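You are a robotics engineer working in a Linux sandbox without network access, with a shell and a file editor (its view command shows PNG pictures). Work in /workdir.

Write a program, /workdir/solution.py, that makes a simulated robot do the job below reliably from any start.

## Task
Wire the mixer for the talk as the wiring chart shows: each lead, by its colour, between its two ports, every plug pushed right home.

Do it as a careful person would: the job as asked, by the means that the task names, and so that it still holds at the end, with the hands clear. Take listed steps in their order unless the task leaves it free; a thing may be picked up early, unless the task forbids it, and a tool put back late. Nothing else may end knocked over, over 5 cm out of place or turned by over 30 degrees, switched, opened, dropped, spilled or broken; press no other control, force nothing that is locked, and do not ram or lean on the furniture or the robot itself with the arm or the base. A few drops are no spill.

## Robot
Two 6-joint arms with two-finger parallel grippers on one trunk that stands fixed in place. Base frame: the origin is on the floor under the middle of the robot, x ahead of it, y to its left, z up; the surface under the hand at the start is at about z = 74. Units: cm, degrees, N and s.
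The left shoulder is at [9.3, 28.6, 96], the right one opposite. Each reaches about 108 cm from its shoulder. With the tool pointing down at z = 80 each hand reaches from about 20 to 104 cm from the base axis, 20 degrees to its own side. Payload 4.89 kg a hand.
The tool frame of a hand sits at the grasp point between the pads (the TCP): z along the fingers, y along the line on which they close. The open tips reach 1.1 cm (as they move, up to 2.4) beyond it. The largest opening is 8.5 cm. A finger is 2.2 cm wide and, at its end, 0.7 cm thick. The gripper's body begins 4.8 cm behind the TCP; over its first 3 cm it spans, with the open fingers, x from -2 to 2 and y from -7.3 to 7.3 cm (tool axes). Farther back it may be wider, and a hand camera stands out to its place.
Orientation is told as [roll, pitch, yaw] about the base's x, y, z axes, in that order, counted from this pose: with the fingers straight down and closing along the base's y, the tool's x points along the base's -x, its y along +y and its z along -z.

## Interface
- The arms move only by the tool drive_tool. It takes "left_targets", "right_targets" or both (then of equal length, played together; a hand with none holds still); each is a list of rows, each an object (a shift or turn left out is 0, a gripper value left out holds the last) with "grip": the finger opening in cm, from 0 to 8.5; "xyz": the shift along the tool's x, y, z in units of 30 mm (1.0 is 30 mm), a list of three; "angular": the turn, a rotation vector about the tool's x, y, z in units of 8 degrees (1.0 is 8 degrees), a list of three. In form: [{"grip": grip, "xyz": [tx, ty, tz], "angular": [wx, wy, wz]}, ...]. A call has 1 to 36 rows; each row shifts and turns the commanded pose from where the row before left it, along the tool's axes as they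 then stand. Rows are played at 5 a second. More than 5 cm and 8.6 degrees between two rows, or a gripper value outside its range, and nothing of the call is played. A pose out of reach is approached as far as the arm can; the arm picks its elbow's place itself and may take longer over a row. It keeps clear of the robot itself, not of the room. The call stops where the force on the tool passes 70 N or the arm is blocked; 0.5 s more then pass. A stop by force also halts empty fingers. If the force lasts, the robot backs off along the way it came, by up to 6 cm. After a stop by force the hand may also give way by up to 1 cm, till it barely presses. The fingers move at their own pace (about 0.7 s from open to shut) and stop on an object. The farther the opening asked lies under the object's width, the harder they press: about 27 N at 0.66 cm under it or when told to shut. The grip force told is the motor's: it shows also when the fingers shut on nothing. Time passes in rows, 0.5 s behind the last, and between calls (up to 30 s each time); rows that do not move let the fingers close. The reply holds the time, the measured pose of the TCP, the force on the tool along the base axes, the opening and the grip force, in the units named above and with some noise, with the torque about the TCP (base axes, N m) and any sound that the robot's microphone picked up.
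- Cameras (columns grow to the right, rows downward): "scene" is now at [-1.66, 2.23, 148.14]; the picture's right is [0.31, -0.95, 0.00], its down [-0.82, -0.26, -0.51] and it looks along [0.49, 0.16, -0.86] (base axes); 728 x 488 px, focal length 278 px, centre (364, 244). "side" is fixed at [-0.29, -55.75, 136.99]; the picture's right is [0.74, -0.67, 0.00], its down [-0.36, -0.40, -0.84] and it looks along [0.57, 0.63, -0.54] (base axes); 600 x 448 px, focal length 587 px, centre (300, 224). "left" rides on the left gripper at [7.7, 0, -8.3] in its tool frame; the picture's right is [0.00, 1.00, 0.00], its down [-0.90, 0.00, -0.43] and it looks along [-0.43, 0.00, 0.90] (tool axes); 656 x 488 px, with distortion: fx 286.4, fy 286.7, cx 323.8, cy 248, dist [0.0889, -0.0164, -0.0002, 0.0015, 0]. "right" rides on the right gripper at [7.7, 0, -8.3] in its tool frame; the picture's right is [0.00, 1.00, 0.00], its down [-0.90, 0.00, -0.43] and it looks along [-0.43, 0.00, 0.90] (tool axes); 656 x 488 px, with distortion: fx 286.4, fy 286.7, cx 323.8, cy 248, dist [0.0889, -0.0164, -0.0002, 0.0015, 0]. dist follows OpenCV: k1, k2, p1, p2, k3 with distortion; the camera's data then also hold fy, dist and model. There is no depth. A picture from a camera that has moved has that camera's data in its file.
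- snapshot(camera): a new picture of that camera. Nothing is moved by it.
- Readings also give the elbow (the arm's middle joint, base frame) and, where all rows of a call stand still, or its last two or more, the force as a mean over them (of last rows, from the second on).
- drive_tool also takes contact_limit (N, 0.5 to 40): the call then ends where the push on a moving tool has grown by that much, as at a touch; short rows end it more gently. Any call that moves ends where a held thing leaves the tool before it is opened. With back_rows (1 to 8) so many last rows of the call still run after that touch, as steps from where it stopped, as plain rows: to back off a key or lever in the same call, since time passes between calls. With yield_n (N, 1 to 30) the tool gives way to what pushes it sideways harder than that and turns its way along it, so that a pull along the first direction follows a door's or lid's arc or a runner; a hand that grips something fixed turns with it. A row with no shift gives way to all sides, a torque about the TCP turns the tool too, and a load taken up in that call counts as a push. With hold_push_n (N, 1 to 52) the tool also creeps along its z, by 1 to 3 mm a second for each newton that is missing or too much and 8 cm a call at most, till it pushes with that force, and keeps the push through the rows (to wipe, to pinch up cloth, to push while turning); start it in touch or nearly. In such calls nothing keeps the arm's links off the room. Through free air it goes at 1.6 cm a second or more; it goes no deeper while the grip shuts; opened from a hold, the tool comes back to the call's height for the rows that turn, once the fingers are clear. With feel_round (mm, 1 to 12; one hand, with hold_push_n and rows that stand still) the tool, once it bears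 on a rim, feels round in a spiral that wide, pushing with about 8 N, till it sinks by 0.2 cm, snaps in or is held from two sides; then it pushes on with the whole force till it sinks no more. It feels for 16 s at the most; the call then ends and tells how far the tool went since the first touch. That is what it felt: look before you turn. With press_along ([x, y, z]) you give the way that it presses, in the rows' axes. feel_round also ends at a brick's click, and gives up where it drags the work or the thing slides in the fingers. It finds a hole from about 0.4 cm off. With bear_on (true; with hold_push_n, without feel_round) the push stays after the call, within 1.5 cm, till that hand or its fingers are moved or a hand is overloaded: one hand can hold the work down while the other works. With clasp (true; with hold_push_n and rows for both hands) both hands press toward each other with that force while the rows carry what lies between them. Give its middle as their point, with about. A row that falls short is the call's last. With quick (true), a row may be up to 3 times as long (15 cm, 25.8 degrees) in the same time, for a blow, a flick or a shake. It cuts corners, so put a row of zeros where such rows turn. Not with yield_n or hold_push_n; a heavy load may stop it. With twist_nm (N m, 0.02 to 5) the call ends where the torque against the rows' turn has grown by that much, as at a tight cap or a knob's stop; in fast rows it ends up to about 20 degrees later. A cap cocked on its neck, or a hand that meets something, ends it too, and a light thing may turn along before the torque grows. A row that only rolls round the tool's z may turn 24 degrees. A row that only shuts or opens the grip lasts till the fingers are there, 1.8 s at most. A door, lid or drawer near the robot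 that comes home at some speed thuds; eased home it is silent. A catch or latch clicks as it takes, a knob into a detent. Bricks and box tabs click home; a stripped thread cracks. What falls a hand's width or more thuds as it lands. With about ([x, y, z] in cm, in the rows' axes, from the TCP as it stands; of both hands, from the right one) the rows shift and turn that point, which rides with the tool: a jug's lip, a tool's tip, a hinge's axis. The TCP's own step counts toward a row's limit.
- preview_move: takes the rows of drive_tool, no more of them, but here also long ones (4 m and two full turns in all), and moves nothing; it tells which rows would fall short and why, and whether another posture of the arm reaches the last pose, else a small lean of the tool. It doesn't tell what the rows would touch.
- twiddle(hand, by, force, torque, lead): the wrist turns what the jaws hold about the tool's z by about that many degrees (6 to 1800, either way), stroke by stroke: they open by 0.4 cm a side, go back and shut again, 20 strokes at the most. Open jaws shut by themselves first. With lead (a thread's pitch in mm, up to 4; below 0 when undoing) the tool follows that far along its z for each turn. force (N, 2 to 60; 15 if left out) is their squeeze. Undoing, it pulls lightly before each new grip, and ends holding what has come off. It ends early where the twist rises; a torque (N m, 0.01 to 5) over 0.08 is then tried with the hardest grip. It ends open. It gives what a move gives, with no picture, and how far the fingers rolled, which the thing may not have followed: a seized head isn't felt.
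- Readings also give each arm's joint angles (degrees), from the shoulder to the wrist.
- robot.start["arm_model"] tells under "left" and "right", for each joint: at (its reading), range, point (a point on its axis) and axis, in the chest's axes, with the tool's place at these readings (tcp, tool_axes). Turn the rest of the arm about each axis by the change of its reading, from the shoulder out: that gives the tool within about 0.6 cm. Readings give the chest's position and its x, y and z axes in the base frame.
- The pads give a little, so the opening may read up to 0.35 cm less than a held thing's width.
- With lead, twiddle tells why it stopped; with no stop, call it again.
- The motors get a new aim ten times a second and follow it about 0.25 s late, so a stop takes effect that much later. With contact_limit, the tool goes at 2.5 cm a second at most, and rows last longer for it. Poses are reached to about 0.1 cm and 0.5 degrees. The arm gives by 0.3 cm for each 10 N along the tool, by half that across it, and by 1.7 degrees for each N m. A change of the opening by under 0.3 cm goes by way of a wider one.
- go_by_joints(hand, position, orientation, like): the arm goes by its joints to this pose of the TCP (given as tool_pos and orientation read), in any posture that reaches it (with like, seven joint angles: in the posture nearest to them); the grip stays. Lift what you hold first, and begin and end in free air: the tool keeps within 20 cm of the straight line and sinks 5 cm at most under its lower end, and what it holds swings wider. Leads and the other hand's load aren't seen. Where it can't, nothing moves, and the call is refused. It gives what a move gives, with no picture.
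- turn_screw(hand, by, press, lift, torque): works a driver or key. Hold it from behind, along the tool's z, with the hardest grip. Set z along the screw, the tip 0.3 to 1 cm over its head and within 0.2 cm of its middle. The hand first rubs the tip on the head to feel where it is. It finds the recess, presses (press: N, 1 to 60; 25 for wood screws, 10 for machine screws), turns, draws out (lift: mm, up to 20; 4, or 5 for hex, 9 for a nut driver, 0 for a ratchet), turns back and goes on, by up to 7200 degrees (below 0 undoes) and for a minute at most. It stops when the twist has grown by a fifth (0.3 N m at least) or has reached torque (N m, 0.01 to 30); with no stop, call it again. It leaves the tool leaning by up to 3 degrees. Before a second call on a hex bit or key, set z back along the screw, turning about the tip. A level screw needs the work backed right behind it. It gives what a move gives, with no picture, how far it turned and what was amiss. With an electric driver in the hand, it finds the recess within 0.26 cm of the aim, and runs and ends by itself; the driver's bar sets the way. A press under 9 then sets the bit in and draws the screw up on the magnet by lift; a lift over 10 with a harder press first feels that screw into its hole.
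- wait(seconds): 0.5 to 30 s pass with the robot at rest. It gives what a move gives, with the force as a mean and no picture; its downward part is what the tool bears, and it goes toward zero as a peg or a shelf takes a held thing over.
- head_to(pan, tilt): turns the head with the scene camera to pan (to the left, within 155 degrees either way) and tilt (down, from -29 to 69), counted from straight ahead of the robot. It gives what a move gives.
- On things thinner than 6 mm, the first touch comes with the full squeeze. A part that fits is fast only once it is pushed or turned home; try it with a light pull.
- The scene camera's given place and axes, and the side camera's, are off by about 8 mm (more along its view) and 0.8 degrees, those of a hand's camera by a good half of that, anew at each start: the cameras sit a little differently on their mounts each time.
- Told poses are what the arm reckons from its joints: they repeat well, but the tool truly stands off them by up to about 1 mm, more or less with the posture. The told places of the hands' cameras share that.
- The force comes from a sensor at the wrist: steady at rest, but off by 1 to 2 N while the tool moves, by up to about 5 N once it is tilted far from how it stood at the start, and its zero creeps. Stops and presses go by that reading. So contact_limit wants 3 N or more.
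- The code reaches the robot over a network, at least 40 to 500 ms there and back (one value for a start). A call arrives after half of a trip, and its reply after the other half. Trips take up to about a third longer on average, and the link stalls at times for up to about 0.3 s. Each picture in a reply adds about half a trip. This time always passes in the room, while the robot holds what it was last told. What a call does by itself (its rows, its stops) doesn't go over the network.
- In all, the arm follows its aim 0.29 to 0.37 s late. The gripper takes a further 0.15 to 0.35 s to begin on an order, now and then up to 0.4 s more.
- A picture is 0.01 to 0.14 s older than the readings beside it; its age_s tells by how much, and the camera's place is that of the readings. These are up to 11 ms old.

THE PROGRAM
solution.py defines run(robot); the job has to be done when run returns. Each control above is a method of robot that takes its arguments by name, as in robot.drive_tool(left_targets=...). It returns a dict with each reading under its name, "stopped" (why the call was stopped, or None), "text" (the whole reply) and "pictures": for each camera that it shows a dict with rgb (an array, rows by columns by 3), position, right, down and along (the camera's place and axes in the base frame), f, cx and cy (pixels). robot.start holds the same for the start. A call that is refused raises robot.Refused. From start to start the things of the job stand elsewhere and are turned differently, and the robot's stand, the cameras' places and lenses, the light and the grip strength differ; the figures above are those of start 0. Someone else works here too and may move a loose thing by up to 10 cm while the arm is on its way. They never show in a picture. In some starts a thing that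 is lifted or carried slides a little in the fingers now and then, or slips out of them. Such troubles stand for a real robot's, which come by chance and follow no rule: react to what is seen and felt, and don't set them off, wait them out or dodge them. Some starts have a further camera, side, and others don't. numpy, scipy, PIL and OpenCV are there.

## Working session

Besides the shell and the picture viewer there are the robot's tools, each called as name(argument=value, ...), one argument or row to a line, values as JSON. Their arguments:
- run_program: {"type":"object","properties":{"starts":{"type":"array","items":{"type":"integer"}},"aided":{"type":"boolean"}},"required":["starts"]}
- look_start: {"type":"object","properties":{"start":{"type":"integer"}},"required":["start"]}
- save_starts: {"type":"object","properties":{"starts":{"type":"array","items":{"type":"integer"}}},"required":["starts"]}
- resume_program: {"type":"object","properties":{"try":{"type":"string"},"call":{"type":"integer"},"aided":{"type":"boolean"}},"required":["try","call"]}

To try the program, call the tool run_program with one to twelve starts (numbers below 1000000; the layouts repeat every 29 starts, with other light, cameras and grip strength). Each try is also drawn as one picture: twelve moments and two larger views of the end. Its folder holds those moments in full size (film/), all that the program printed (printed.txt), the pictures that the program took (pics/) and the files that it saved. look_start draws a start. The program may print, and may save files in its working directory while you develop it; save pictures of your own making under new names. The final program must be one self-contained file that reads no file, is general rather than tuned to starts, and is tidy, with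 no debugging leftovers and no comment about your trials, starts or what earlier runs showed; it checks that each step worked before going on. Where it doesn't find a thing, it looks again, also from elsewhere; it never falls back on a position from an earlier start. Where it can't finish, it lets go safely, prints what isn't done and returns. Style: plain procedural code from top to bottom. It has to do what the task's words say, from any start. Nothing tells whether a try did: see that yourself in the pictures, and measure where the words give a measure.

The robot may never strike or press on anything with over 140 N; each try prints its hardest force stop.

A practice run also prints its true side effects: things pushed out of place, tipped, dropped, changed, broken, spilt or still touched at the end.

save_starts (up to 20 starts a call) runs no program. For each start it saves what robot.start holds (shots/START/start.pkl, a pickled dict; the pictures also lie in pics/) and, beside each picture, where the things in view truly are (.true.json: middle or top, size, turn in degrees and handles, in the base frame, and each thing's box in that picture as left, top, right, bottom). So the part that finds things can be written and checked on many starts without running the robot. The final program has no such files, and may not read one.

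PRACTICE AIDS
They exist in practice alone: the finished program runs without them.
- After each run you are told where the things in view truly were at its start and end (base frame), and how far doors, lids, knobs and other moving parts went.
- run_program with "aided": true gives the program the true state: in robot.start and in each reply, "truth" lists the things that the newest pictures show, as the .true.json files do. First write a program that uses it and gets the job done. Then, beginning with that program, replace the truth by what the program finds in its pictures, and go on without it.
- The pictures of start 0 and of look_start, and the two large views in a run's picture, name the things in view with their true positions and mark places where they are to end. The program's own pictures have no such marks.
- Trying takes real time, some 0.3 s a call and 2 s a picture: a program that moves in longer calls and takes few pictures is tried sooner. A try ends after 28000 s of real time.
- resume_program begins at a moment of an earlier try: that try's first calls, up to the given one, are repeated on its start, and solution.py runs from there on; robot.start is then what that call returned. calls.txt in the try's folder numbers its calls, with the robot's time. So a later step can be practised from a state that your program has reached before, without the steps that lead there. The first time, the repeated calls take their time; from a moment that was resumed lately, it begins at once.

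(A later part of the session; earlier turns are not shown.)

run_program(
  starts=[928002,14520,2902,5805,8712,11618,17411,20320],
)

```text
start 928002: the program ran to its end; ended at 2372 s after 1276 calls; force stops 0; side effects: none; picture: runs/039_start928002/film.png
truly, at the start (base frame, cm): yellow lead middle [47.0, 1.4, 74.4]; yellow plug middle [41.8, 27.2, 74.6], turned -73.0 degrees; yellow plug middle [52.2, -24.2, 74.6], turned -68.0 degrees; red lead middle [39.9, 9.3, 74.3]; red plug middle [45.5, 36.2, 74.7], turned -179.0 degrees; red plug middle [34.4, -17.5, 74.7], turned 81.0 degrees; blue lead middle [56.5, 3.7, 74.3]; blue plug middle [56.0, 31.1, 74.7], turned -158.0 degrees; blue plug middle [56.8, -23.7, 74.7], turned -4.0 degrees; green lead middle [47.2, -9.1, 74.3]; green plug middle [42.7, 17.8, 74.7], turned 5.0 degrees; green plug middle [52.6, -35.9, 74.7], turned -179.0 degrees; white lead middle [44.7, -7.2, 74.3]; white plug middle [45.1, 19.1, 74.6], turned 174.0 degrees; white plug middle [48.5, -32.2, 74.6], turned 29.0 degrees; headphone amplifier middle [66.0, -17.0, 78.5], turned -90.0 degrees
truly, at the end (base frame, cm): yellow lead middle [47.6, 16.7, 76.6]; yellow plug middle [55.2, 39.3, 78.3], turned -80.0 degrees; yellow plug middle [51.7, 1.2, 74.6], turned 58.0 degrees; red lead middle [47.9, 22.8, 76.4]; red plug middle [58.1, 32.9, 78.3], turned -36.0 degrees; red plug middle [60.4, 7.5, 78.3], turned -90.0 degrees; blue lead middle [48.7, 8.1, 75.5]; blue plug middle [59.4, 21.2, 78.3], turned 72.0 degrees; blue plug middle [60.4, 3.0, 78.3], turned 90.0 degrees; green lead middle [46.5, -5.5, 76.3]; green plug middle [60.4, -1.5, 78.3], turned 90.0 degrees; green plug middle [60.2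, -16.8, 78.3], turned 125.0 degrees; white lead middle [48.7, -17.0, 76.6]; white plug middle [59.6, -6.0, 78.3], turned -90.0 degrees; white plug middle [58.2, -31.9, 78.3], turned 89.0 degrees; label middle [49.8, -75.0, 81.5], turned -90.0 degrees
blue lead: the blue plug does not lie where it can be taken
blue lead: the fingers came down on something at the blue plug
blue lead: the blue plug does not lie where it can be taken
blue lead: the fingers came down on something at the blue plug
blue lead: the fingers came down on something at the blue plug
white lead: the fingers did not shut on the white lead alone
green lead: the green lead is caught
green lead: the fingers came down on something at the green plug
green lead: the green lead is caught
green lead: the fingers came down on something at the green plug
green lead: the green lead is caught
green lead: the green lead is caught
green lead: the green lead is caught
green lead: the fingers came down on something at the green plug
green lead: the green lead is caught
green lead: the fingers did not shut on the green lead alone
green lead: the fingers came down on something at the green plug
green lead: the fingers came down on something at the green plug
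green lead: the green lead is caught
Not done: the yellow lead is not in DC IN of the mixer.

start 14520: the program ran to its end; ended at 1358 s after 869 calls; force stops 0; side effects: none; picture: runs/039_start14520/film.png
truly, at the start (base frame, cm): yellow lead middle [42.4, 6.5, 74.3]; yellow plug middle [45.5, 32.7, 74.6], turned -173.0 degrees; yellow plug middle [39.4, -19.6, 74.6], turned -168.0 degrees; red lead middle [32.3, 8.2, 74.3]; red plug middle [36.6, 35.3, 74.7], turned -155.0 degrees; red plug middle [28.1, -18.9, 74.7], turned -108.0 degrees; blue lead middle [43.6, -4.8, 74.3]; blue plug middle [44.8, 22.1, 74.7], turned -68.0 degrees; blue plug middle [41.1, -31.4, 74.7], turned -94.0 degrees; green lead middle [32.9, -13.5, 74.3]; green plug middle [34.6, 13.9, 74.7], turned 175.0 degrees; green plug middle [33.0, -40.9, 74.7], turned 0.0 degrees; white lead middle [42.4, -15.5, 74.4]; white plug middle [36.1, 9.9, 74.6], turned -165.0 degrees; white plug middle [41.7, -41.3, 74.6], turned -16.0 degrees; guest microphone middle [55.0, 16.9, 84.6], turned -76.0 degrees
truly, at the end (base frame, cm): yellow lead middle [39.0, 20.3, 76.2]; yellow plug middle [48.4, 38.2, 78.3], turned 20.0 degrees; yellow plug middle [49.4, 7.0, 78.4], turned 72.0 degrees; red lead middle [35.5, 16.1, 75.6]; red plug middle [47.5, 28.1, 78.3], turned -55.0 degrees; red plug middle [50.5, 2.5, 78.3], turned -91.0 degrees; blue lead middle [37.7, 1.6, 75.8]; blue plug middle [49.5, 15.5, 78.3], turned 74.0 degrees; blue plug middle [50.5, -2.0, 78.3], turned 107.0 degrees; green lead middle [36.1, -12.8, 76.6]; green plug middle [50.4, -6.5, 78.3], turned 90.0 degrees; green plug middle [50.1, -21.6, 78.3], turned 123.0 degrees; white lead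 middle [38.6, -27.5, 76.5]; white plug middle [49.6, -11.0, 78.3], turned 89.0 degrees; white plug middle [47.7, -37.0, 78.3], turned -142.0 degrees; label middle [39.8, -80.0, 81.5], turned -90.0 degrees
yellow lead: the yellow plug does not lie where it can be taken
yellow lead: the fingers did not shut on the yellow lead alone
yellow lead: the fingers came down on something at the yellow plug
yellow lead: the yellow plug did not go home
green lead: the fingers came down on something at the green plug
All five leads are wired as the chart shows.

start 2902: the program ran to its end; ended at 2922 s after 1690 calls; force stops 0; side effects: none; picture: runs/039_start2902/film.png
truly, at the start (base frame, cm): yellow lead middle [47.0, 1.4, 74.4]; yellow plug middle [41.8, 27.2, 74.6], turned -73.0 degrees; yellow plug middle [52.3, -24.2, 74.6], turned -68.0 degrees; red lead middle [39.9, 9.3, 74.3]; red plug middle [45.5, 36.2, 74.7], turned -179.0 degrees; red plug middle [34.4, -17.5, 74.7], turned 81.0 degrees; blue lead middle [56.5, 3.8, 74.3]; blue plug middle [55.9, 31.2, 74.7], turned -158.0 degrees; blue plug middle [56.8, -23.6, 74.7], turned -4.0 degrees; green lead middle [47.2, -9.1, 74.3]; green plug middle [42.7, 17.8, 74.7], turned 5.0 degrees; green plug middle [52.6, -35.8, 74.7], turned -179.0 degrees; white lead middle [44.7, -7.2, 74.3]; white plug middle [45.1, 19.1, 74.6], turned 174.0 degrees; white plug middle [48.5, -32.1, 74.6], turned 29.0 degrees; host microphone middle [63.7, 32.2, 84.6], turned -97.0 degrees
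truly, at the end (base frame, cm): yellow lead middle [48.3, 19.6, 76.6]; yellow plug middle [54.9, 40.4, 78.3], turned -24.0 degrees; yellow plug middle [59.4, 11.9, 78.3], turned 175.0 degrees; red lead middle [45.8, 20.7, 75.9]; red plug middle [58.1, 32.9, 78.3], turned 28.0 degrees; red plug middle [60.4, 7.5, 78.3], turned -90.0 degrees; blue lead middle [46.1, 10.9, 75.4]; blue plug middle [59.4, 21.3, 78.3], turned 0.0 degrees; blue plug middle [60.4, 3.0, 78.3], turned 142.0 degrees; green lead middle [44.2, 0.3, 76.1]; green plug middle [24.8, 9.3, 70.4], turned -98.0 degrees; green plug middle [60.5, -16.9, 78.3], turned 90.0 degrees; white lead middle [47.5, -20.8, 75.7]; white plug middle [59.7, -6.0, 78.4], turned 92.0 degrees; white plug middle [58.2, -31.9, 78.3], turned 89.0 degrees; label middle [49.8, -75.0, 81.5], turned -90.0 degrees
blue lead: the blue plug does not lie where it can be taken
green lead: the green plug does not lie where it can be taken
white lead: the white plug did not go home
white lead: the white plug does not lie where it can be taken
green lead: found no loose green plug
green lead: found no loose green plug
white lead: the white plug does not lie where it can be taken
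green lead: found no loose green plug
green lead: found no loose green plug
green lead: found no loose green plug
green lead: found no loose green plug
green lead: found no loose green plug
green lead: found no loose green plug
green lead: found no loose green plug
green lead: found no loose green plug
green lead: found no loose green plug
green lead: found no loose green plug
green lead: found no loose green plug
green lead: found no loose green plug
green lead: found no loose green plug
green lead: found no loose green plug
green lead: found no loose green plug
green lead: found no loose green plug
Not done: the green lead is not in PHONES of the mixer.

start 5805: the program ran to its end; ended at 1246 s after 671 calls; force stops 0; side effects: none; picture: runs/039_start5805/film.png
truly, at the start (base frame, cm): yellow lead middle [40.2, 19.7, 74.3]; yellow plug middle [39.1, 46.0, 74.6], turned 155.0 degrees; yellow plug middle [38.3, -6.4, 74.6], turned -12.0 degrees; red lead middle [27.4, 6.2, 74.3]; red plug middle [28.8, 33.5, 74.7], turned -154.0 degrees; red plug middle [26.0, -21.2, 74.7], turned -115.0 degrees; blue lead middle [46.1, 12.7, 74.3]; blue plug middle [46.1, 40.1, 74.7], turned -159.0 degrees; blue plug middle [46.0, -14.7, 74.7], turned -5.0 degrees; green lead middle [35.7, -3.6, 74.3]; green plug middle [29.9, 23.2, 74.7], turned -157.0 degrees; green plug middle [41.4, -30.4, 74.7], turned -157.0 degrees; white lead middle [42.8, 5.2, 74.3]; white plug middle [43.2, 31.8, 74.6], turned -177.0 degrees; white plug middle [42.2, -21.4, 74.6], turned 178.0 degrees; host microphone middle [53.7, 37.0, 84.6], turned -94.0 degrees
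truly, at the end (base frame, cm): yellow lead middle [36.1, 29.8, 75.9]; yellow plug middle [48.2, 46.9, 78.3], turned 15.0 degrees; yellow plug middle [47.4, 16.5, 78.3], turned -146.0 degrees; red lead middle [34.9, 25.1, 75.8]; red plug middle [48.1, 37.4, 78.3], turned 41.0 degrees; red plug middle [48.6, 12.1, 78.3], turned 177.0 degrees; blue lead middle [36.1, 19.9, 75.9]; blue plug middle [49.3, 26.4, 78.3], turned 67.0 degrees; blue plug middle [48.8, 7.6, 78.3], turned -88.0 degrees; green lead middle [34.4, -5.7, 76.0]; green plug middle [49.0, 3.1, 78.3], turned -87.0 degrees; green plug middle [49.0, -12.7, 78.3], turned 97.0 degrees; white lead middle [35.6, -15.5, 76.4]; white plug middle [48.5, -1.5, 78.3], turned -87.0 degrees; white plug middle [48.2, -26.4, 78.3], turned -125.0 degrees; label middle [39.8, -70.0, 81.5], turned -90.0 degrees
All five leads are wired as the chart shows.

start 8712: the program ran to its end; ended at 1148 s after 743 calls; force stops 0; side effects: none; picture: runs/039_start8712/film.png
truly, at the start (base frame, cm): yellow lead middle [42.4, -13.5, 74.3]; yellow plug middle [43.3, 12.8, 74.6], turned 177.0 degrees; yellow plug middle [46.3, -39.1, 74.6], turned -69.0 degrees; red lead middle [29.2, -3.0, 74.3]; red plug middle [30.9, 22.9, 74.7], turned -151.0 degrees; red plug middle [26.4, -29.6, 74.7], turned -128.0 degrees; blue lead middle [45.0, -22.9, 74.3]; blue plug middle [44.1, 4.5, 74.7], turned 139.0 degrees; blue plug middle [45.8, -50.3, 74.7], turned -6.0 degrees; green lead middle [30.0, -4.9, 74.3]; green plug middle [26.0, 22.1, 74.7], turned -148.0 degrees; green plug middle [33.9, -31.9, 74.7], turned -149.0 degrees; white lead middle [38.0, -24.3, 74.3]; white plug middle [39.1,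 2.0, 74.6], turned 173.0 degrees; white plug middle [40.2, -50.7, 74.6], turned -70.0 degrees; guest microphone middle [53.7, 6.8, 84.6], turned -88.0 degrees
truly, at the end (base frame, cm): yellow lead middle [32.5, 10.3, 75.7]; yellow plug middle [40.1, 27.4, 78.3], turned 9.0 degrees; yellow plug middle [47.3, -2.9, 78.3], turned 138.0 degrees; red lead middle [34.6, 5.8, 75.7]; red plug middle [48.6, 18.2, 78.3], turned 4.0 degrees; red plug middle [47.8, -7.5, 78.3], turned -97.0 degrees; blue lead middle [33.8, -4.3, 75.7]; blue plug middle [48.1, 6.6, 78.3], turned 60.0 degrees; blue plug middle [47.4, -12.0, 78.3], turned 176.0 degrees; green lead middle [33.8, -21.3, 76.1]; green plug middle [46.9, -16.4, 78.3], turned 83.0 degrees; green plug middle [48.9, -32.0, 78.3], turned 91.0 degrees; white lead middle [34.2, -33.5, 76.2]; white plug middle [45.6, -20.8, 78.3], turned 84.0 degrees; white plug middle [48.4, -45.1, 78.3], turned -131.0 degrees; video camera middle [54.6, -48.4, 80.3], turned -95.0 degrees
blue lead: the blue plug does not lie where it can be taken
All five leads are wired as the chart shows.

start 11618: the program ran to its end; ended at 1274 s after 653 calls; force stops 0; side effects: none; picture: runs/039_start11618/film.png
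truly, at the start (base frame, cm): yellow lead middle [51.2, 12.6, 74.3]; yellow plug middle [53.8, 38.9, 74.6], turned 170.0 degrees; yellow plug middle [48.5, -13.6, 74.6], turned 2.0 degrees; red lead middle [37.3, 15.6, 74.3]; red plug middle [34.1, 42.8, 74.7], turned 6.0 degrees; red plug middle [40.2, -11.6, 74.7], turned -83.0 degrees; blue lead middle [54.3, 2.3, 74.3]; blue plug middle [54.0, 29.7, 74.7], turned -158.0 degrees; blue plug middle [54.4, -25.1, 74.7], turned -4.0 degrees; green lead middle [39.4, 4.0, 74.3]; green plug middle [41.2, 31.3, 74.7], turned -156.0 degrees; green plug middle [37.3, -23.3, 74.7], turned -168.0 degrees; white lead middle [44.9, -6.2, 74.3]; white plug middle [44.9, 20.4, 74.6], turned -177.0 degrees; white plug middle [44.7, -32.8, 74.6], turned -174.0 degrees; headphone amplifier middle [65.8, -17.5, 78.5], turned -90.0 degrees
truly, at the end (base frame, cm): yellow lead middle [45.4, 26.9, 75.7]; yellow plug middle [56.3, 42.6, 78.3], turned 7.0 degrees; yellow plug middle [57.3, 11.9, 78.3], turned -89.0 degrees; red lead middle [45.0, 20.3, 77.3]; red plug middle [57.3, 32.4, 78.3], turned 75.0 degrees; red plug middle [58.5, 7.4, 78.3], turned -88.0 degrees; blue lead middle [44.9, 9.6, 75.8]; blue plug middle [58.9, 21.2, 78.3], turned 23.0 degrees; blue plug middle [58.6, 2.9, 78.3], turned 148.0 degrees; green lead middle [44.9, -10.4, 76.3]; green plug middle [58.8, -1.6, 78.3], turned -88.0 degrees; green plug middle [60.3, -17.5, 78.3], turned 132.0 degrees; white lead middle [46.0, -19.9, 76.2]; white plug middle [58.1, -6.1, 78.3], turned -88.0 degrees; white plug middle [59.6, -31.0, 78.3], turned -98.0 degrees; label middle [49.8, -75.0, 81.5], turned -90.0 degrees
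blue lead: the blue plug does not lie where it can be taken
blue lead: the fingers came down on something at the blue plug
All five leads are wired as the chart shows.

start 17411: the program ran to its end; ended at 1483 s after 806 calls; force stops 0; side effects: none; picture: runs/039_start17411/film.png
truly, at the start (base frame, cm): yellow lead middle [42.1, -6.9, 74.3]; yellow plug middle [46.9, 18.9, 74.6], turned -177.0 degrees; yellow plug middle [37.2, -32.7, 74.6], turned -179.0 degrees; red lead middle [28.0, -0.1, 74.3]; red plug middle [30.2, 27.3, 74.7], turned -151.0 degrees; red plug middle [25.9, -27.4, 74.7], turned -77.0 degrees; blue lead middle [50.3, -2.0, 74.3]; blue plug middle [50.2, 25.4, 74.7], turned -157.0 degrees; blue plug middle [50.2, -29.4, 74.7], turned -6.0 degrees; green lead middle [35.9, -13.2, 74.3]; green plug middle [37.2, 14.2, 74.7], turned -173.0 degrees; green plug middle [34.5, -40.6, 74.7], turned -176.0 degrees; white lead middle [39.5, 1.6, 74.3]; white plug middle [38.7, 28.2, 74.6], turned -172.0 degrees; white plug middle [42.7, -24.7, 74.6], turned -34.0 degrees; host microphone middle [59.7, 27.6, 84.6], turned -82.0 degrees
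truly, at the end (base frame, cm): yellow lead middle [40.7, 20.2, 75.6]; yellow plug middle [48.9, 37.5, 78.3], turned -32.0 degrees; yellow plug middle [53.9, 6.2, 78.3], turned -128.0 degrees; red lead middle [40.6, 14.0, 76.0]; red plug middle [54.1, 26.8, 78.3], turned -37.0 degrees; red plug middle [54.8, 1.7, 78.3], turned 113.0 degrees; blue lead middle [38.9, 4.5, 75.6]; blue plug middle [50.4, 15.9, 78.3], turned 64.0 degrees; blue plug middle [54.5, -2.8, 78.3], turned -92.0 degrees; green lead middle [43.6, -9.0, 76.5]; green plug middle [54.5, -7.3, 78.3], turned 88.0 degrees; green plug middle [54.3, -21.9, 78.3], turned 117.0 degrees; white lead middle [41.0, -25.5, 77.2]; white plug middle [53.5, -11.8, 78.3], turned 88.0 degrees; white plug middle [53.0, -35.5, 78.3], turned -89.0 degrees; label middle [44.8, -80.0, 81.5], turned -90.0 degrees
yellow lead: the fingers came down on something at the yellow plug
white lead: the fingers came down on something at the white plug
green lead: the fingers came down on something at the green plug
green lead: the fingers did not shut on the green lead alone
green lead: the fingers came down on something at the green plug
All five leads are wired as the chart shows.

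start 20320: the program ran to its end; ended at 1248 s after 771 calls; force stops 0; side effects: none; picture: runs/039_start20320/film.png
truly, at the start (base frame, cm): yellow lead middle [42.4, 6.5, 74.3]; yellow plug middle [45.5, 32.7, 74.6], turned -173.0 degrees; yellow plug middle [39.4, -19.6, 74.6], turned -168.0 degrees; red lead middle [32.3, 8.2, 74.3]; red plug middle [36.6, 35.3, 74.7], turned -155.0 degrees; red plug middle [28.1, -18.9, 74.7], turned -108.0 degrees; blue lead middle [43.6, -4.8, 74.3]; blue plug middle [44.8, 22.1, 74.7], turned -68.0 degrees; blue plug middle [41.1, -31.4, 74.7], turned -94.0 degrees; green lead middle [32.9, -13.5, 74.3]; green plug middle [34.6, 13.9, 74.7], turned 175.0 degrees; green plug middle [33.0, -40.9, 74.7], turned 0.0 degrees; white lead middle [42.4, -15.5, 74.4]; white plug middle [36.1, 9.9, 74.6], turned -165.0 degrees; white plug middle [41.7, -41.3, 74.6], turned -16.0 degrees; guest microphone middle [55.0, 16.9, 84.6], turned -76.0 degrees
truly, at the end (base frame, cm): yellow lead middle [37.4, 21.8, 75.8]; yellow plug middle [48.4, 38.2, 78.3], turned 38.0 degrees; yellow plug middle [49.4, 7.0, 78.3], turned -150.0 degrees; red lead middle [35.4, 14.8, 75.9]; red plug middle [47.5, 28.1, 78.3], turned 64.0 degrees; red plug middle [50.4, 2.5, 78.3], turned 180.0 degrees; blue lead middle [40.6, -0.2, 75.6]; blue plug middle [49.5, 15.5, 78.3], turned 71.0 degrees; blue plug middle [50.3, -2.0, 78.3], turned 100.0 degrees; green lead middle [35.9, -14.5, 77.5]; green plug middle [50.4, -6.5, 78.3], turned 90.0 degrees; green plug middle [50.1, -21.7, 78.3], turned 151.0 degrees; white lead middle [36.9, -26.2, 76.5]; white plug middle [49.6, -11.0, 78.3], turned 41.0 degrees; white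 plug middle [47.7, -36.9, 78.3], turned 40.0 degrees; label middle [39.8, -80.0, 81.5], turned -90.0 degrees
yellow lead: the yellow plug does not lie where it can be taken
yellow lead: the fingers came down on something at the yellow plug
blue lead: the blue plug does not lie where it can be taken
yellow lead: the yellow plug does not lie where it can be taken
All five leads are wired as the chart shows.
```

```bash
cd /workdir; ls; ls runs | tail -30; wc -l src/*
```

```text
__pycache__
build.sh
pics
runs
shots
solution.py
src
start0
tidy.py
tmp
036_start551000
036_start580001
036_start609002
036_start638003
036_start667004
036_start696005
037_start14520
037_start43511
037_start725006
037_start754007
037_start783008
037_start812009
037_start841010
037_start870013
037_start899021
037_start928002
037_start957005
037_start986012
038_start14520
038_start928002
038_start957005
038_start986012
039_start11618
039_start14520
039_start17411
039_start20320
039_start2902
039_start5805
039_start8712
039_start928002
  133 src/10_head.py
  212 src/15_motion.py
  244 src/20_ports.py
  204 src/30_plugs.py
  292 src/40_grasp.py
  190 src/45_inhand.py
   99 src/50_free.py
  148 src/60_main.py
   36 src/90_dev.py
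 1558 total
```

```bash
cd /workdir; cat src/10_head.py src/15_motion.py
```

```text
"""Wire the talk desk: five leads, each between its device and its port on the mixer."""
from itertools import islice, product
from types import SimpleNamespace

import cv2
import numpy as np
from scipy import ndimage
from scipy.optimize import least_squares
from scipy.spatial.transform import Rotation

# The wiring chart, in the order of the mixer's ports from left to right. The port of each
# device is ringed in the colour of its lead. Lengths are in cm, angles in degrees.
CHART = {
    'yellow': ('battery pack', 'DC IN'),
    'red': ('host microphone', 'MIC 1'),
    'blue': ('guest microphone', 'MIC 2'),
    'green': ('headphone amplifier', 'PHONES'),
    'white': ('video camera', 'CAMERA'),
}
COLOURS = list(CHART)

# Plugs: a coloured barrel with a metal pin in front and a black boot behind.
RADIUS = {'yellow': 0.55, 'red': 0.7, 'blue': 0.7, 'green': 0.7, 'white': 0.55}
PIN = {'yellow': 1.0, 'red': 3.0, 'blue': 3.0, 'green': 3.0, 'white': 1.4}
BARREL, BOOT = 3.3, 0.9
CABLE, CABLE_RADIUS = 48.0, 0.22

# Devices as boxes, counted from the table under the (middle) port: from and to along the way
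# in, from and to towards the left, and height.
MICROPHONE, HEAD = [(0, 10, -4, 4, 7.8), (2.3, 7.7, -2.7, 2.7, 21.2)], np.array([5.0, 0.0, 18.3])
CASES = {'yellow': [(0, 10, -3.5, 3.5, 8.6)], 'red': MICROPHONE, 'blue': MICROPHONE,
         'green': [(0, 10, -5, 5, 7.8), (1.5, 9, -4, 4, 9.1)],
         'white': [(0, 10, -6, 6, 8.6), (1.5, 8.5, -11.5, 5, 12.5)],
         'mixer': [(0, 10, -12, 12, 7.8), (1.5, 10, -10, 10, 9.1)]}
TABLE, PORT_HEIGHT, PORT_PITCH, RING = 74.0, 4.2, 4.5, 1.11

# Hands.
HANDS = {'left': 1, 'right': -1}
DOWN = np.diag([-1.0, 1.0, -1.0])
UP = np.array([0.0, 0.0, 1.0])
ARM_AXIS, ARM_OFFSET, SHOULDER_HEIGHT = np.array([6.0, 42.0]), 13.3, 96.0
PALM, WRIST, WRIST_LINK, CAMERA = 8.0, 24.2, 10.0, np.array([8.3, 0.0, -10.0])
PARKING, PARKED_SHOULDER, STAND = np.array([30.0, 58.0]), np.array([22.6, 32.8]), (23.0, 26.0, 92.5)
FINGERTIP, PAD = 2.44, 1.1
TILT, GRASP_AT, SAG = 15.0, -0.2, 0.14
SKIM, CLEAN = 2 * CABLE_RADIUS, 0.12
WIDE = 8.5

# Where the pin feels for a hole, to the left of it and above it as it was seen.
PROBES = [(0.0, 0.0), (0.0, 0.22), (0.0, -0.22), (0.2, 0.1), (-0.2, 0.1), (0.2, -0.12), (-0.2, -0.12),
          (0.0, 0.44), (0.0, -0.44)]


class Trouble(Exception):
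    """A step did not work out."""


class Barred(Trouble):
    """The fingers can't get at a plug."""


class Caught(Trouble):
    """A lead does not follow its plug."""


# ---------------------------------------------------------------- geometry and cameras

def ahead(yaw):
    return np.array([np.cos(np.radians(yaw)), np.sin(np.radians(yaw)), 0.0])


def beside(yaw):
    return ahead(yaw + 90.0)


def other(hand):
    return 'left' if hand == 'right' else 'right'


def wrap(angle):
    return (angle + 180.0) % 360.0 - 180.0


def tool_axes(yaw, tilt=0.0, roll=0.0):
    """Axes of a hand that heads along yaw, with its fingers tilted forward and rolled about that heading."""
    return Rotation.from_euler('yxz', [-tilt, roll, yaw], degrees=True).as_matrix() @ DOWN


def mounted(picture, mount):
    """The picture with its camera's pose corrected by a shift and a turn in the camera's own axes."""
    told = np.array([picture['right'], picture['down'], picture['along']], float)
    return dict(picture, eye=np.array(picture['position'], float) + mount[:3] @ told,
                axes=Rotation.from_rotvec(mount[3:]).as_matrix().T @ told)


def project(view, points):
    q = (np.asarray(points, float) - view['eye']) @ view['axes'].T
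    depth = np.maximum(q[..., 2], 0.01)
    x, y = q[..., 0] / depth, q[..., 1] / depth
    k1, k2, p1, p2, k3 = view['dist']
    r2 = np.minimum(x * x + y * y, 3.0)
    gain = 1 + r2 * (k1 + r2 * (k2 + r2 * k3))
    u = x * gain + 2 * p1 * x * y + p2 * (r2 + 2 * x * x)
    v = y * gain + 2 * p2 * x * y + p1 * (r2 + 2 * y * y)
    return np.stack([view['cx'] + view['f'] * u, view['cy'] + view['fy'] * v], -1)


def rays(view, pixels):
    """Directions in which pixels look."""
    lens = np.array([[view['f'], 0, view['cx']], [0, view['fy'], view['cy']], [0, 0, 1]], float)
    flat = cv2.undistortPoints(np.reshape(pixels, (-1, 1, 2)), lens, np.array(view['dist'], float))[:, 0]
    return np.c_[flat, np.ones(len(flat))] @ view['axes']


def on_level(view, pixel, z):
    line = rays(view, pixel)[0]
    return view['eye'] + line * (z - view['eye'][2]) / line[2]


def lookup(image, pixels):
    """Values of an image at fractional pixels, zero outside it."""
    grid = np.clip(pixels, -9, 9999).astype(np.float32).reshape(-1, pixels.shape[-2], 2)
    values = cv2.remap(image, grid[..., 0], grid[..., 1], cv2.INTER_LINEAR)
    return values.reshape(pixels.shape[:-1] + image.shape[2:])


def sample(view, points, image=None):
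    return lookup(view['image'] if image is None else image, project(view, points))


def level_grid(x_range, y_range, z, step):
    x, y = np.meshgrid(np.arange(*x_range, step), np.arange(*y_range, step), indexing='ij')
    return np.stack([x, y, np.full_like(x, z)], -1)


# ---------------------------------------------------------------- moving the hands
# A stance is the place of a hand's grasp point followed by its heading, tilt and roll.

def bearing(hand, place):
    """The way in which an arm points when its hand is over a place."""
    x, y = place[0] - ARM_AXIS[0], HANDS[hand] * place[1] - ARM_AXIS[1]
    return HANDS[hand] * np.degrees(np.arctan2(y, x) + np.arcsin(min(ARM_OFFSET / np.hypot(x, y), 1.0)))


def at(hand, place, yaw=0.0, tilt=TILT, roll=0.0):
    """A stance whose heading is counted within the range of that hand's wrist."""
    middle = bearing(hand, place)
    return np.r_[place, middle + wrap(yaw - middle), tilt, roll]


def stance(desk, hand):
    turn = Rotation.from_euler('xyz', desk.reading[hand + '_orientation'], degrees=True)
    pitch, roll, yaw = turn.as_euler('yxz', degrees=True)
    return at(hand, desk.reading[hand + '_tool_pos'], yaw, -pitch, roll)


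def shifted(start, shift):
    return start + np.r_[shift, 0.0, 0.0, 0.0]


def steps(route, length, angle=7.0):
    """A route of stances, cut into steps no longer and no wider than given."""
    path = [route[0]]
    for start, goal in zip(route, route[1:]):
        count = max(np.linalg.norm(goal[:3] - start[:3]) / length, np.linalg.norm(goal[3:] - start[3:]) / angle)
        path.extend(np.linspace(start, goal, int(np.ceil(count)) + 1)[1:])
    return path


def rows_along(path):
    rows = []
    for start, goal in zip(path, path[1:]):
        axes = tool_axes(*start[3:])
        turn = Rotation.from_matrix(axes.T @ tool_axes(*goal[3:])).as_rotvec(degrees=True)
        rows.append({'xyz': ((goal[:3] - start[:3]) @ axes / 3).tolist(), 'angular': (turn / 8).tolist()})
    return rows


def drive(desk, hand, rows, **options):
    """Play rows with one hand, as many calls as that takes; tells why it stopped, if it did."""
    for first in range(0, len(rows), 36):
        desk.reading = desk.robot.drive_tool(**{hand + '_targets': rows[first:first + 36]}, **options)
        if desk.reading['stopped']:
            break
    return desk.reading['stopped']


def move(desk, hand, *route, step=4.0, **options):
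    return drive(desk, hand, rows_along(steps([stance(desk, hand), *route], step)), **options)


def set_grip(desk, hand, opening):
    drive(desk, hand, [{'grip': opening}, {}])
    return desk.reading[hand + '_gripper_width']


def force(desk, hand):
    return np.array(desk.reading[hand + '_ft_force'], float)


def hand_outline(opening):
    """Points on the outside of a gripper and its camera, in the tool's axes."""
    half, knuckle = opening / 2, 6.15 + 0.18 * opening
    z = np.array([-10.5, -7.8, -6.8, -2.2, 1.7, 1.8, FINGERTIP])
    x = np.array([3.0, 1.9, 1.9, 1.9, PAD, PAD, PAD])
    y = np.array([3.75, knuckle, knuckle, half + 2.8, half + 1.25, half + 0.7, half + 0.7])
    points = [(a * np.interp(level, z, x), b * np.interp(level, z, y), level)
              for level in np.r_[z, np.arange(-10, 2, 0.6)] for a in (-1, 0, 1) for b in (-1, 0, 1) if a or b]
    points += [(3.9 * np.cos(angle), 3.9 * np.sin(angle), level)
               for angle in np.arange(12) * np.pi / 6 for level in np.arange(-22, -10, 1.9)]
    points += [(a, b, level) for a in (6.5, 9.9) for b in (-1.6, 1.6) for level in (-12, -8)]
    points += [(-5.6, b, level) for b in (-2, 0, 2) for level in (-12.2, -8.6)]
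    return np.array(points)


def solids(desk):
    """The devices and the seated plugs, each as a port and a box in that port's axes."""
    boxes = [(port, (back, right, 0.0, front, left, height))
             for name, port in desk.ports.items() for back, front, right, left, height in CASES[name]]
    for colour, device in desk.seated:
        side = slot(colour) if device == 'mixer' else 0.0
        boxes.append((desk.ports[device],
                      (-BARREL - BOOT, side - 0.7, PORT_HEIGHT - 0.7, 0.0, side + 0.7, PORT_HEIGHT + 0.7)))
    return boxes


def room_around(desk, points):
    """How far points lie from the nearest device or seated plug; below zero inside one."""
    room = np.full(points.shape[:-1], np.inf)
    for port, box in solids(desk):
        local = (points - port.centre + PORT_HEIGHT * UP) @ np.transpose([ahead(port.yaw), beside(port.yaw), UP])
        outside = np.maximum(box[:3] - local, local - box[3:])
        room = np.minimum(room, np.linalg.norm(np.maximum(outside, 0), axis=-1) + np.minimum(outside.max(-1), 0))
    return room


def clearance(desk, route, opening, load=()):
    """The least room that a gripper has along a route; load adds points that it holds, in the tool's axes."""
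    outline = np.vstack([hand_outline(opening), *load])
    points = [step[:3] + outline @ tool_axes(*step[3:]).T for step in steps(route, 1.0)]
    return room_around(desk, np.array(points)).min()


def within_reach(hand, route, slack=0.0):
    """Whether an arm can follow a route without stretching out, folding up, overturning or meeting the robot."""
    mirror = np.array([1, HANDS[hand]])
    for step in steps(route, 3.0):
        axes = tool_axes(*step[3:])
        fingers = axes[:, 2]
        palm, wrist = step[:3] - PALM * fingers, step[:3] - WRIST * fingers
        parts = np.array([step[:3], step[:3] + axes @ CAMERA, wrist])[:, :2] * mirror * [1, -1]
        way = bearing(hand, wrist)
        outward = (wrist[:2] - ARM_AXIS * mirror) @ ahead(way)[:2]
        lean = np.arctan2(fingers @ ahead(way), -fingers[2])
        span = np.hypot(outward - WRIST_LINK * np.cos(lean), wrist[2] - SHOULDER_HEIGHT - WRIST_LINK * np.sin(lean))
        margins = (2 * (span - 15.8), 79.0 - span, outward - 12.0, (165.0 - abs(step[3] - way)) / 3,
                   np.linalg.norm(palm[:2] - ARM_AXIS * mirror) - 23.5, max(np.subtract(abs(palm), STAND)),
                   np.linalg.norm(parts - PARKED_SHOULDER, axis=1).min() - 12.5,
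                   np.linalg.norm(parts - PARKING, axis=1).min() - 16.5)
        if min(margins) < -slack:
            return False
    return True


def free_stance(desk, hand, goal, opening, room=1.5):
    """The stance nearest to goal, further back or higher up, that is in reach and clear of the devices."""
    shifts = [np.array([-back, 0.0, up]) for back in range(-8, 12) for up in range(0, 22, 2)]
    for shift in sorted(shifts, key=np.linalg.norm):
        place = shifted(goal, shift)
        if within_reach(hand, [place]) and clearance(desk, [place], opening) > room:
            return place
    return None


def routes(desk, hand, goal, opening, height=11.0, load=()):
    """Ways for a hand to a stance that cross the table at this height at least and keep off the devices, the shortest first."""
    start = stance(desk, hand)
    ends = min(clearance(desk, [start], opening, load), clearance(desk, [goal], opening, load))
    ways = sorted(product((0, 6, 12, 22), (0, 4, 9, -5, -12), (0, 3, 6)), key=lambda way: way[0] + abs(way[1]) + way[2])
    for room, (rise, back, out) in product((min(ends, 1.5), min(ends, 0.5)), ways):
        route = [start, goal]
        route[1:1] = [shifted(end, max(desk.table + height + rise - end[2], 0.0) * UP - shift * ahead(0))
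                      for end, shift in ((start, out), (start, out + back), (goal, out + back), (goal, out))]
        if (within_reach(hand, route[1:], 0.6) and clearance(desk, route[2:4], opening, load) > room + 0.5
                and clearance(desk, route, opening, load) > room - 0.15):
            yield route


def find_route(desk, hand, goal, opening, height=11.0, load=()):
    """The shortest way to a stance that the robot says it can follow, or None."""
    for route in islice(routes(desk, hand, goal, opening, height, load), 25):
        rows = rows_along(steps(route, 5.0, 12.0))[:36] or [{}]
        if 'fall short' not in desk.robot.preview_move(**{hand + '_targets': rows})['text']:
            return route
    return None


def travel(desk, hand, goal, opening=None):
    """Take an empty hand to a stance above the table, after parking the other one."""
    if hand == desk.busy:
        raise Barred(f'the {hand} hand is not free')
    if desk.hand not in (None, hand):
        park(desk)
    desk.hand = hand
    route = find_route(desk, hand, goal, max(desk.reading[hand + '_gripper_width'], opening or 0.0))
    if route is None:
        raise Barred(f'the {hand} hand has no way to {goal[:3].round().tolist()}')
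    rows = rows_along(steps(route, 4.5)) or [{}]
    if opening is not None:
        rows[len(rows) // 2]['grip'] = opening
    if drive(desk, hand, rows) or np.linalg.norm(stance(desk, hand)[:3] - goal[:3]) > 2.0:
        raise Trouble(f'the {hand} hand did not get to {goal[:3].round().tolist()}')


def lift_clear(desk, back=0.0):
    """Lift the working hand off the table; where a taut lead clings to its fingers, slacken that and lift again."""
    hand, start = desk.hand, stance(desk, desk.hand)
    opening = desk.reading[hand + '_gripper_width']
    for forward, aside in ((0, 0), (4, 0), (3, 6), (3, -6), (7, 0), (-4, 0)):
        low = shifted(start, [forward - back, aside, 3.0])
        top = free_stance(desk, hand, shifted(low, max(desk.table + 17 - low[2], 0) * UP), opening, 0.5)
        if forward and (top is None or clearance(desk, [stance(desk, hand), low], opening) < 0.3):
            continue
        top = shifted(low, 6 * UP) if top is None else top
        stopped = move(desk, hand, low, shifted(low, 3 * UP), top, step=2.0, contact_limit=4.0)
        if not stopped:
            return
        note('clings', forward, aside, stance(desk, hand), force(desk, hand))
        if opening < 5.0 and clearance(desk, [stance(desk, hand)], 5.0) > 0.5:
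            opening = set_grip(desk, hand, 5.1)


def park(desk):
    """Take the working hand out to its side."""
    hand = desk.hand
    if hand:
        travel(desk, hand, at(hand, np.r_[PARKING * [1, HANDS[hand]], desk.table + 31], tilt=0.0))
    desk.hand = None


def look(desk, hand):
    """A new picture of a hand's camera."""
    picture = desk.robot.snapshot(camera=hand)['pictures'][hand]
    image = cv2.GaussianBlur(picture['rgb'].astype(np.float32), (0, 0), 0.7)
    return mounted(dict(picture, image=image), desk.mounts[hand])
```

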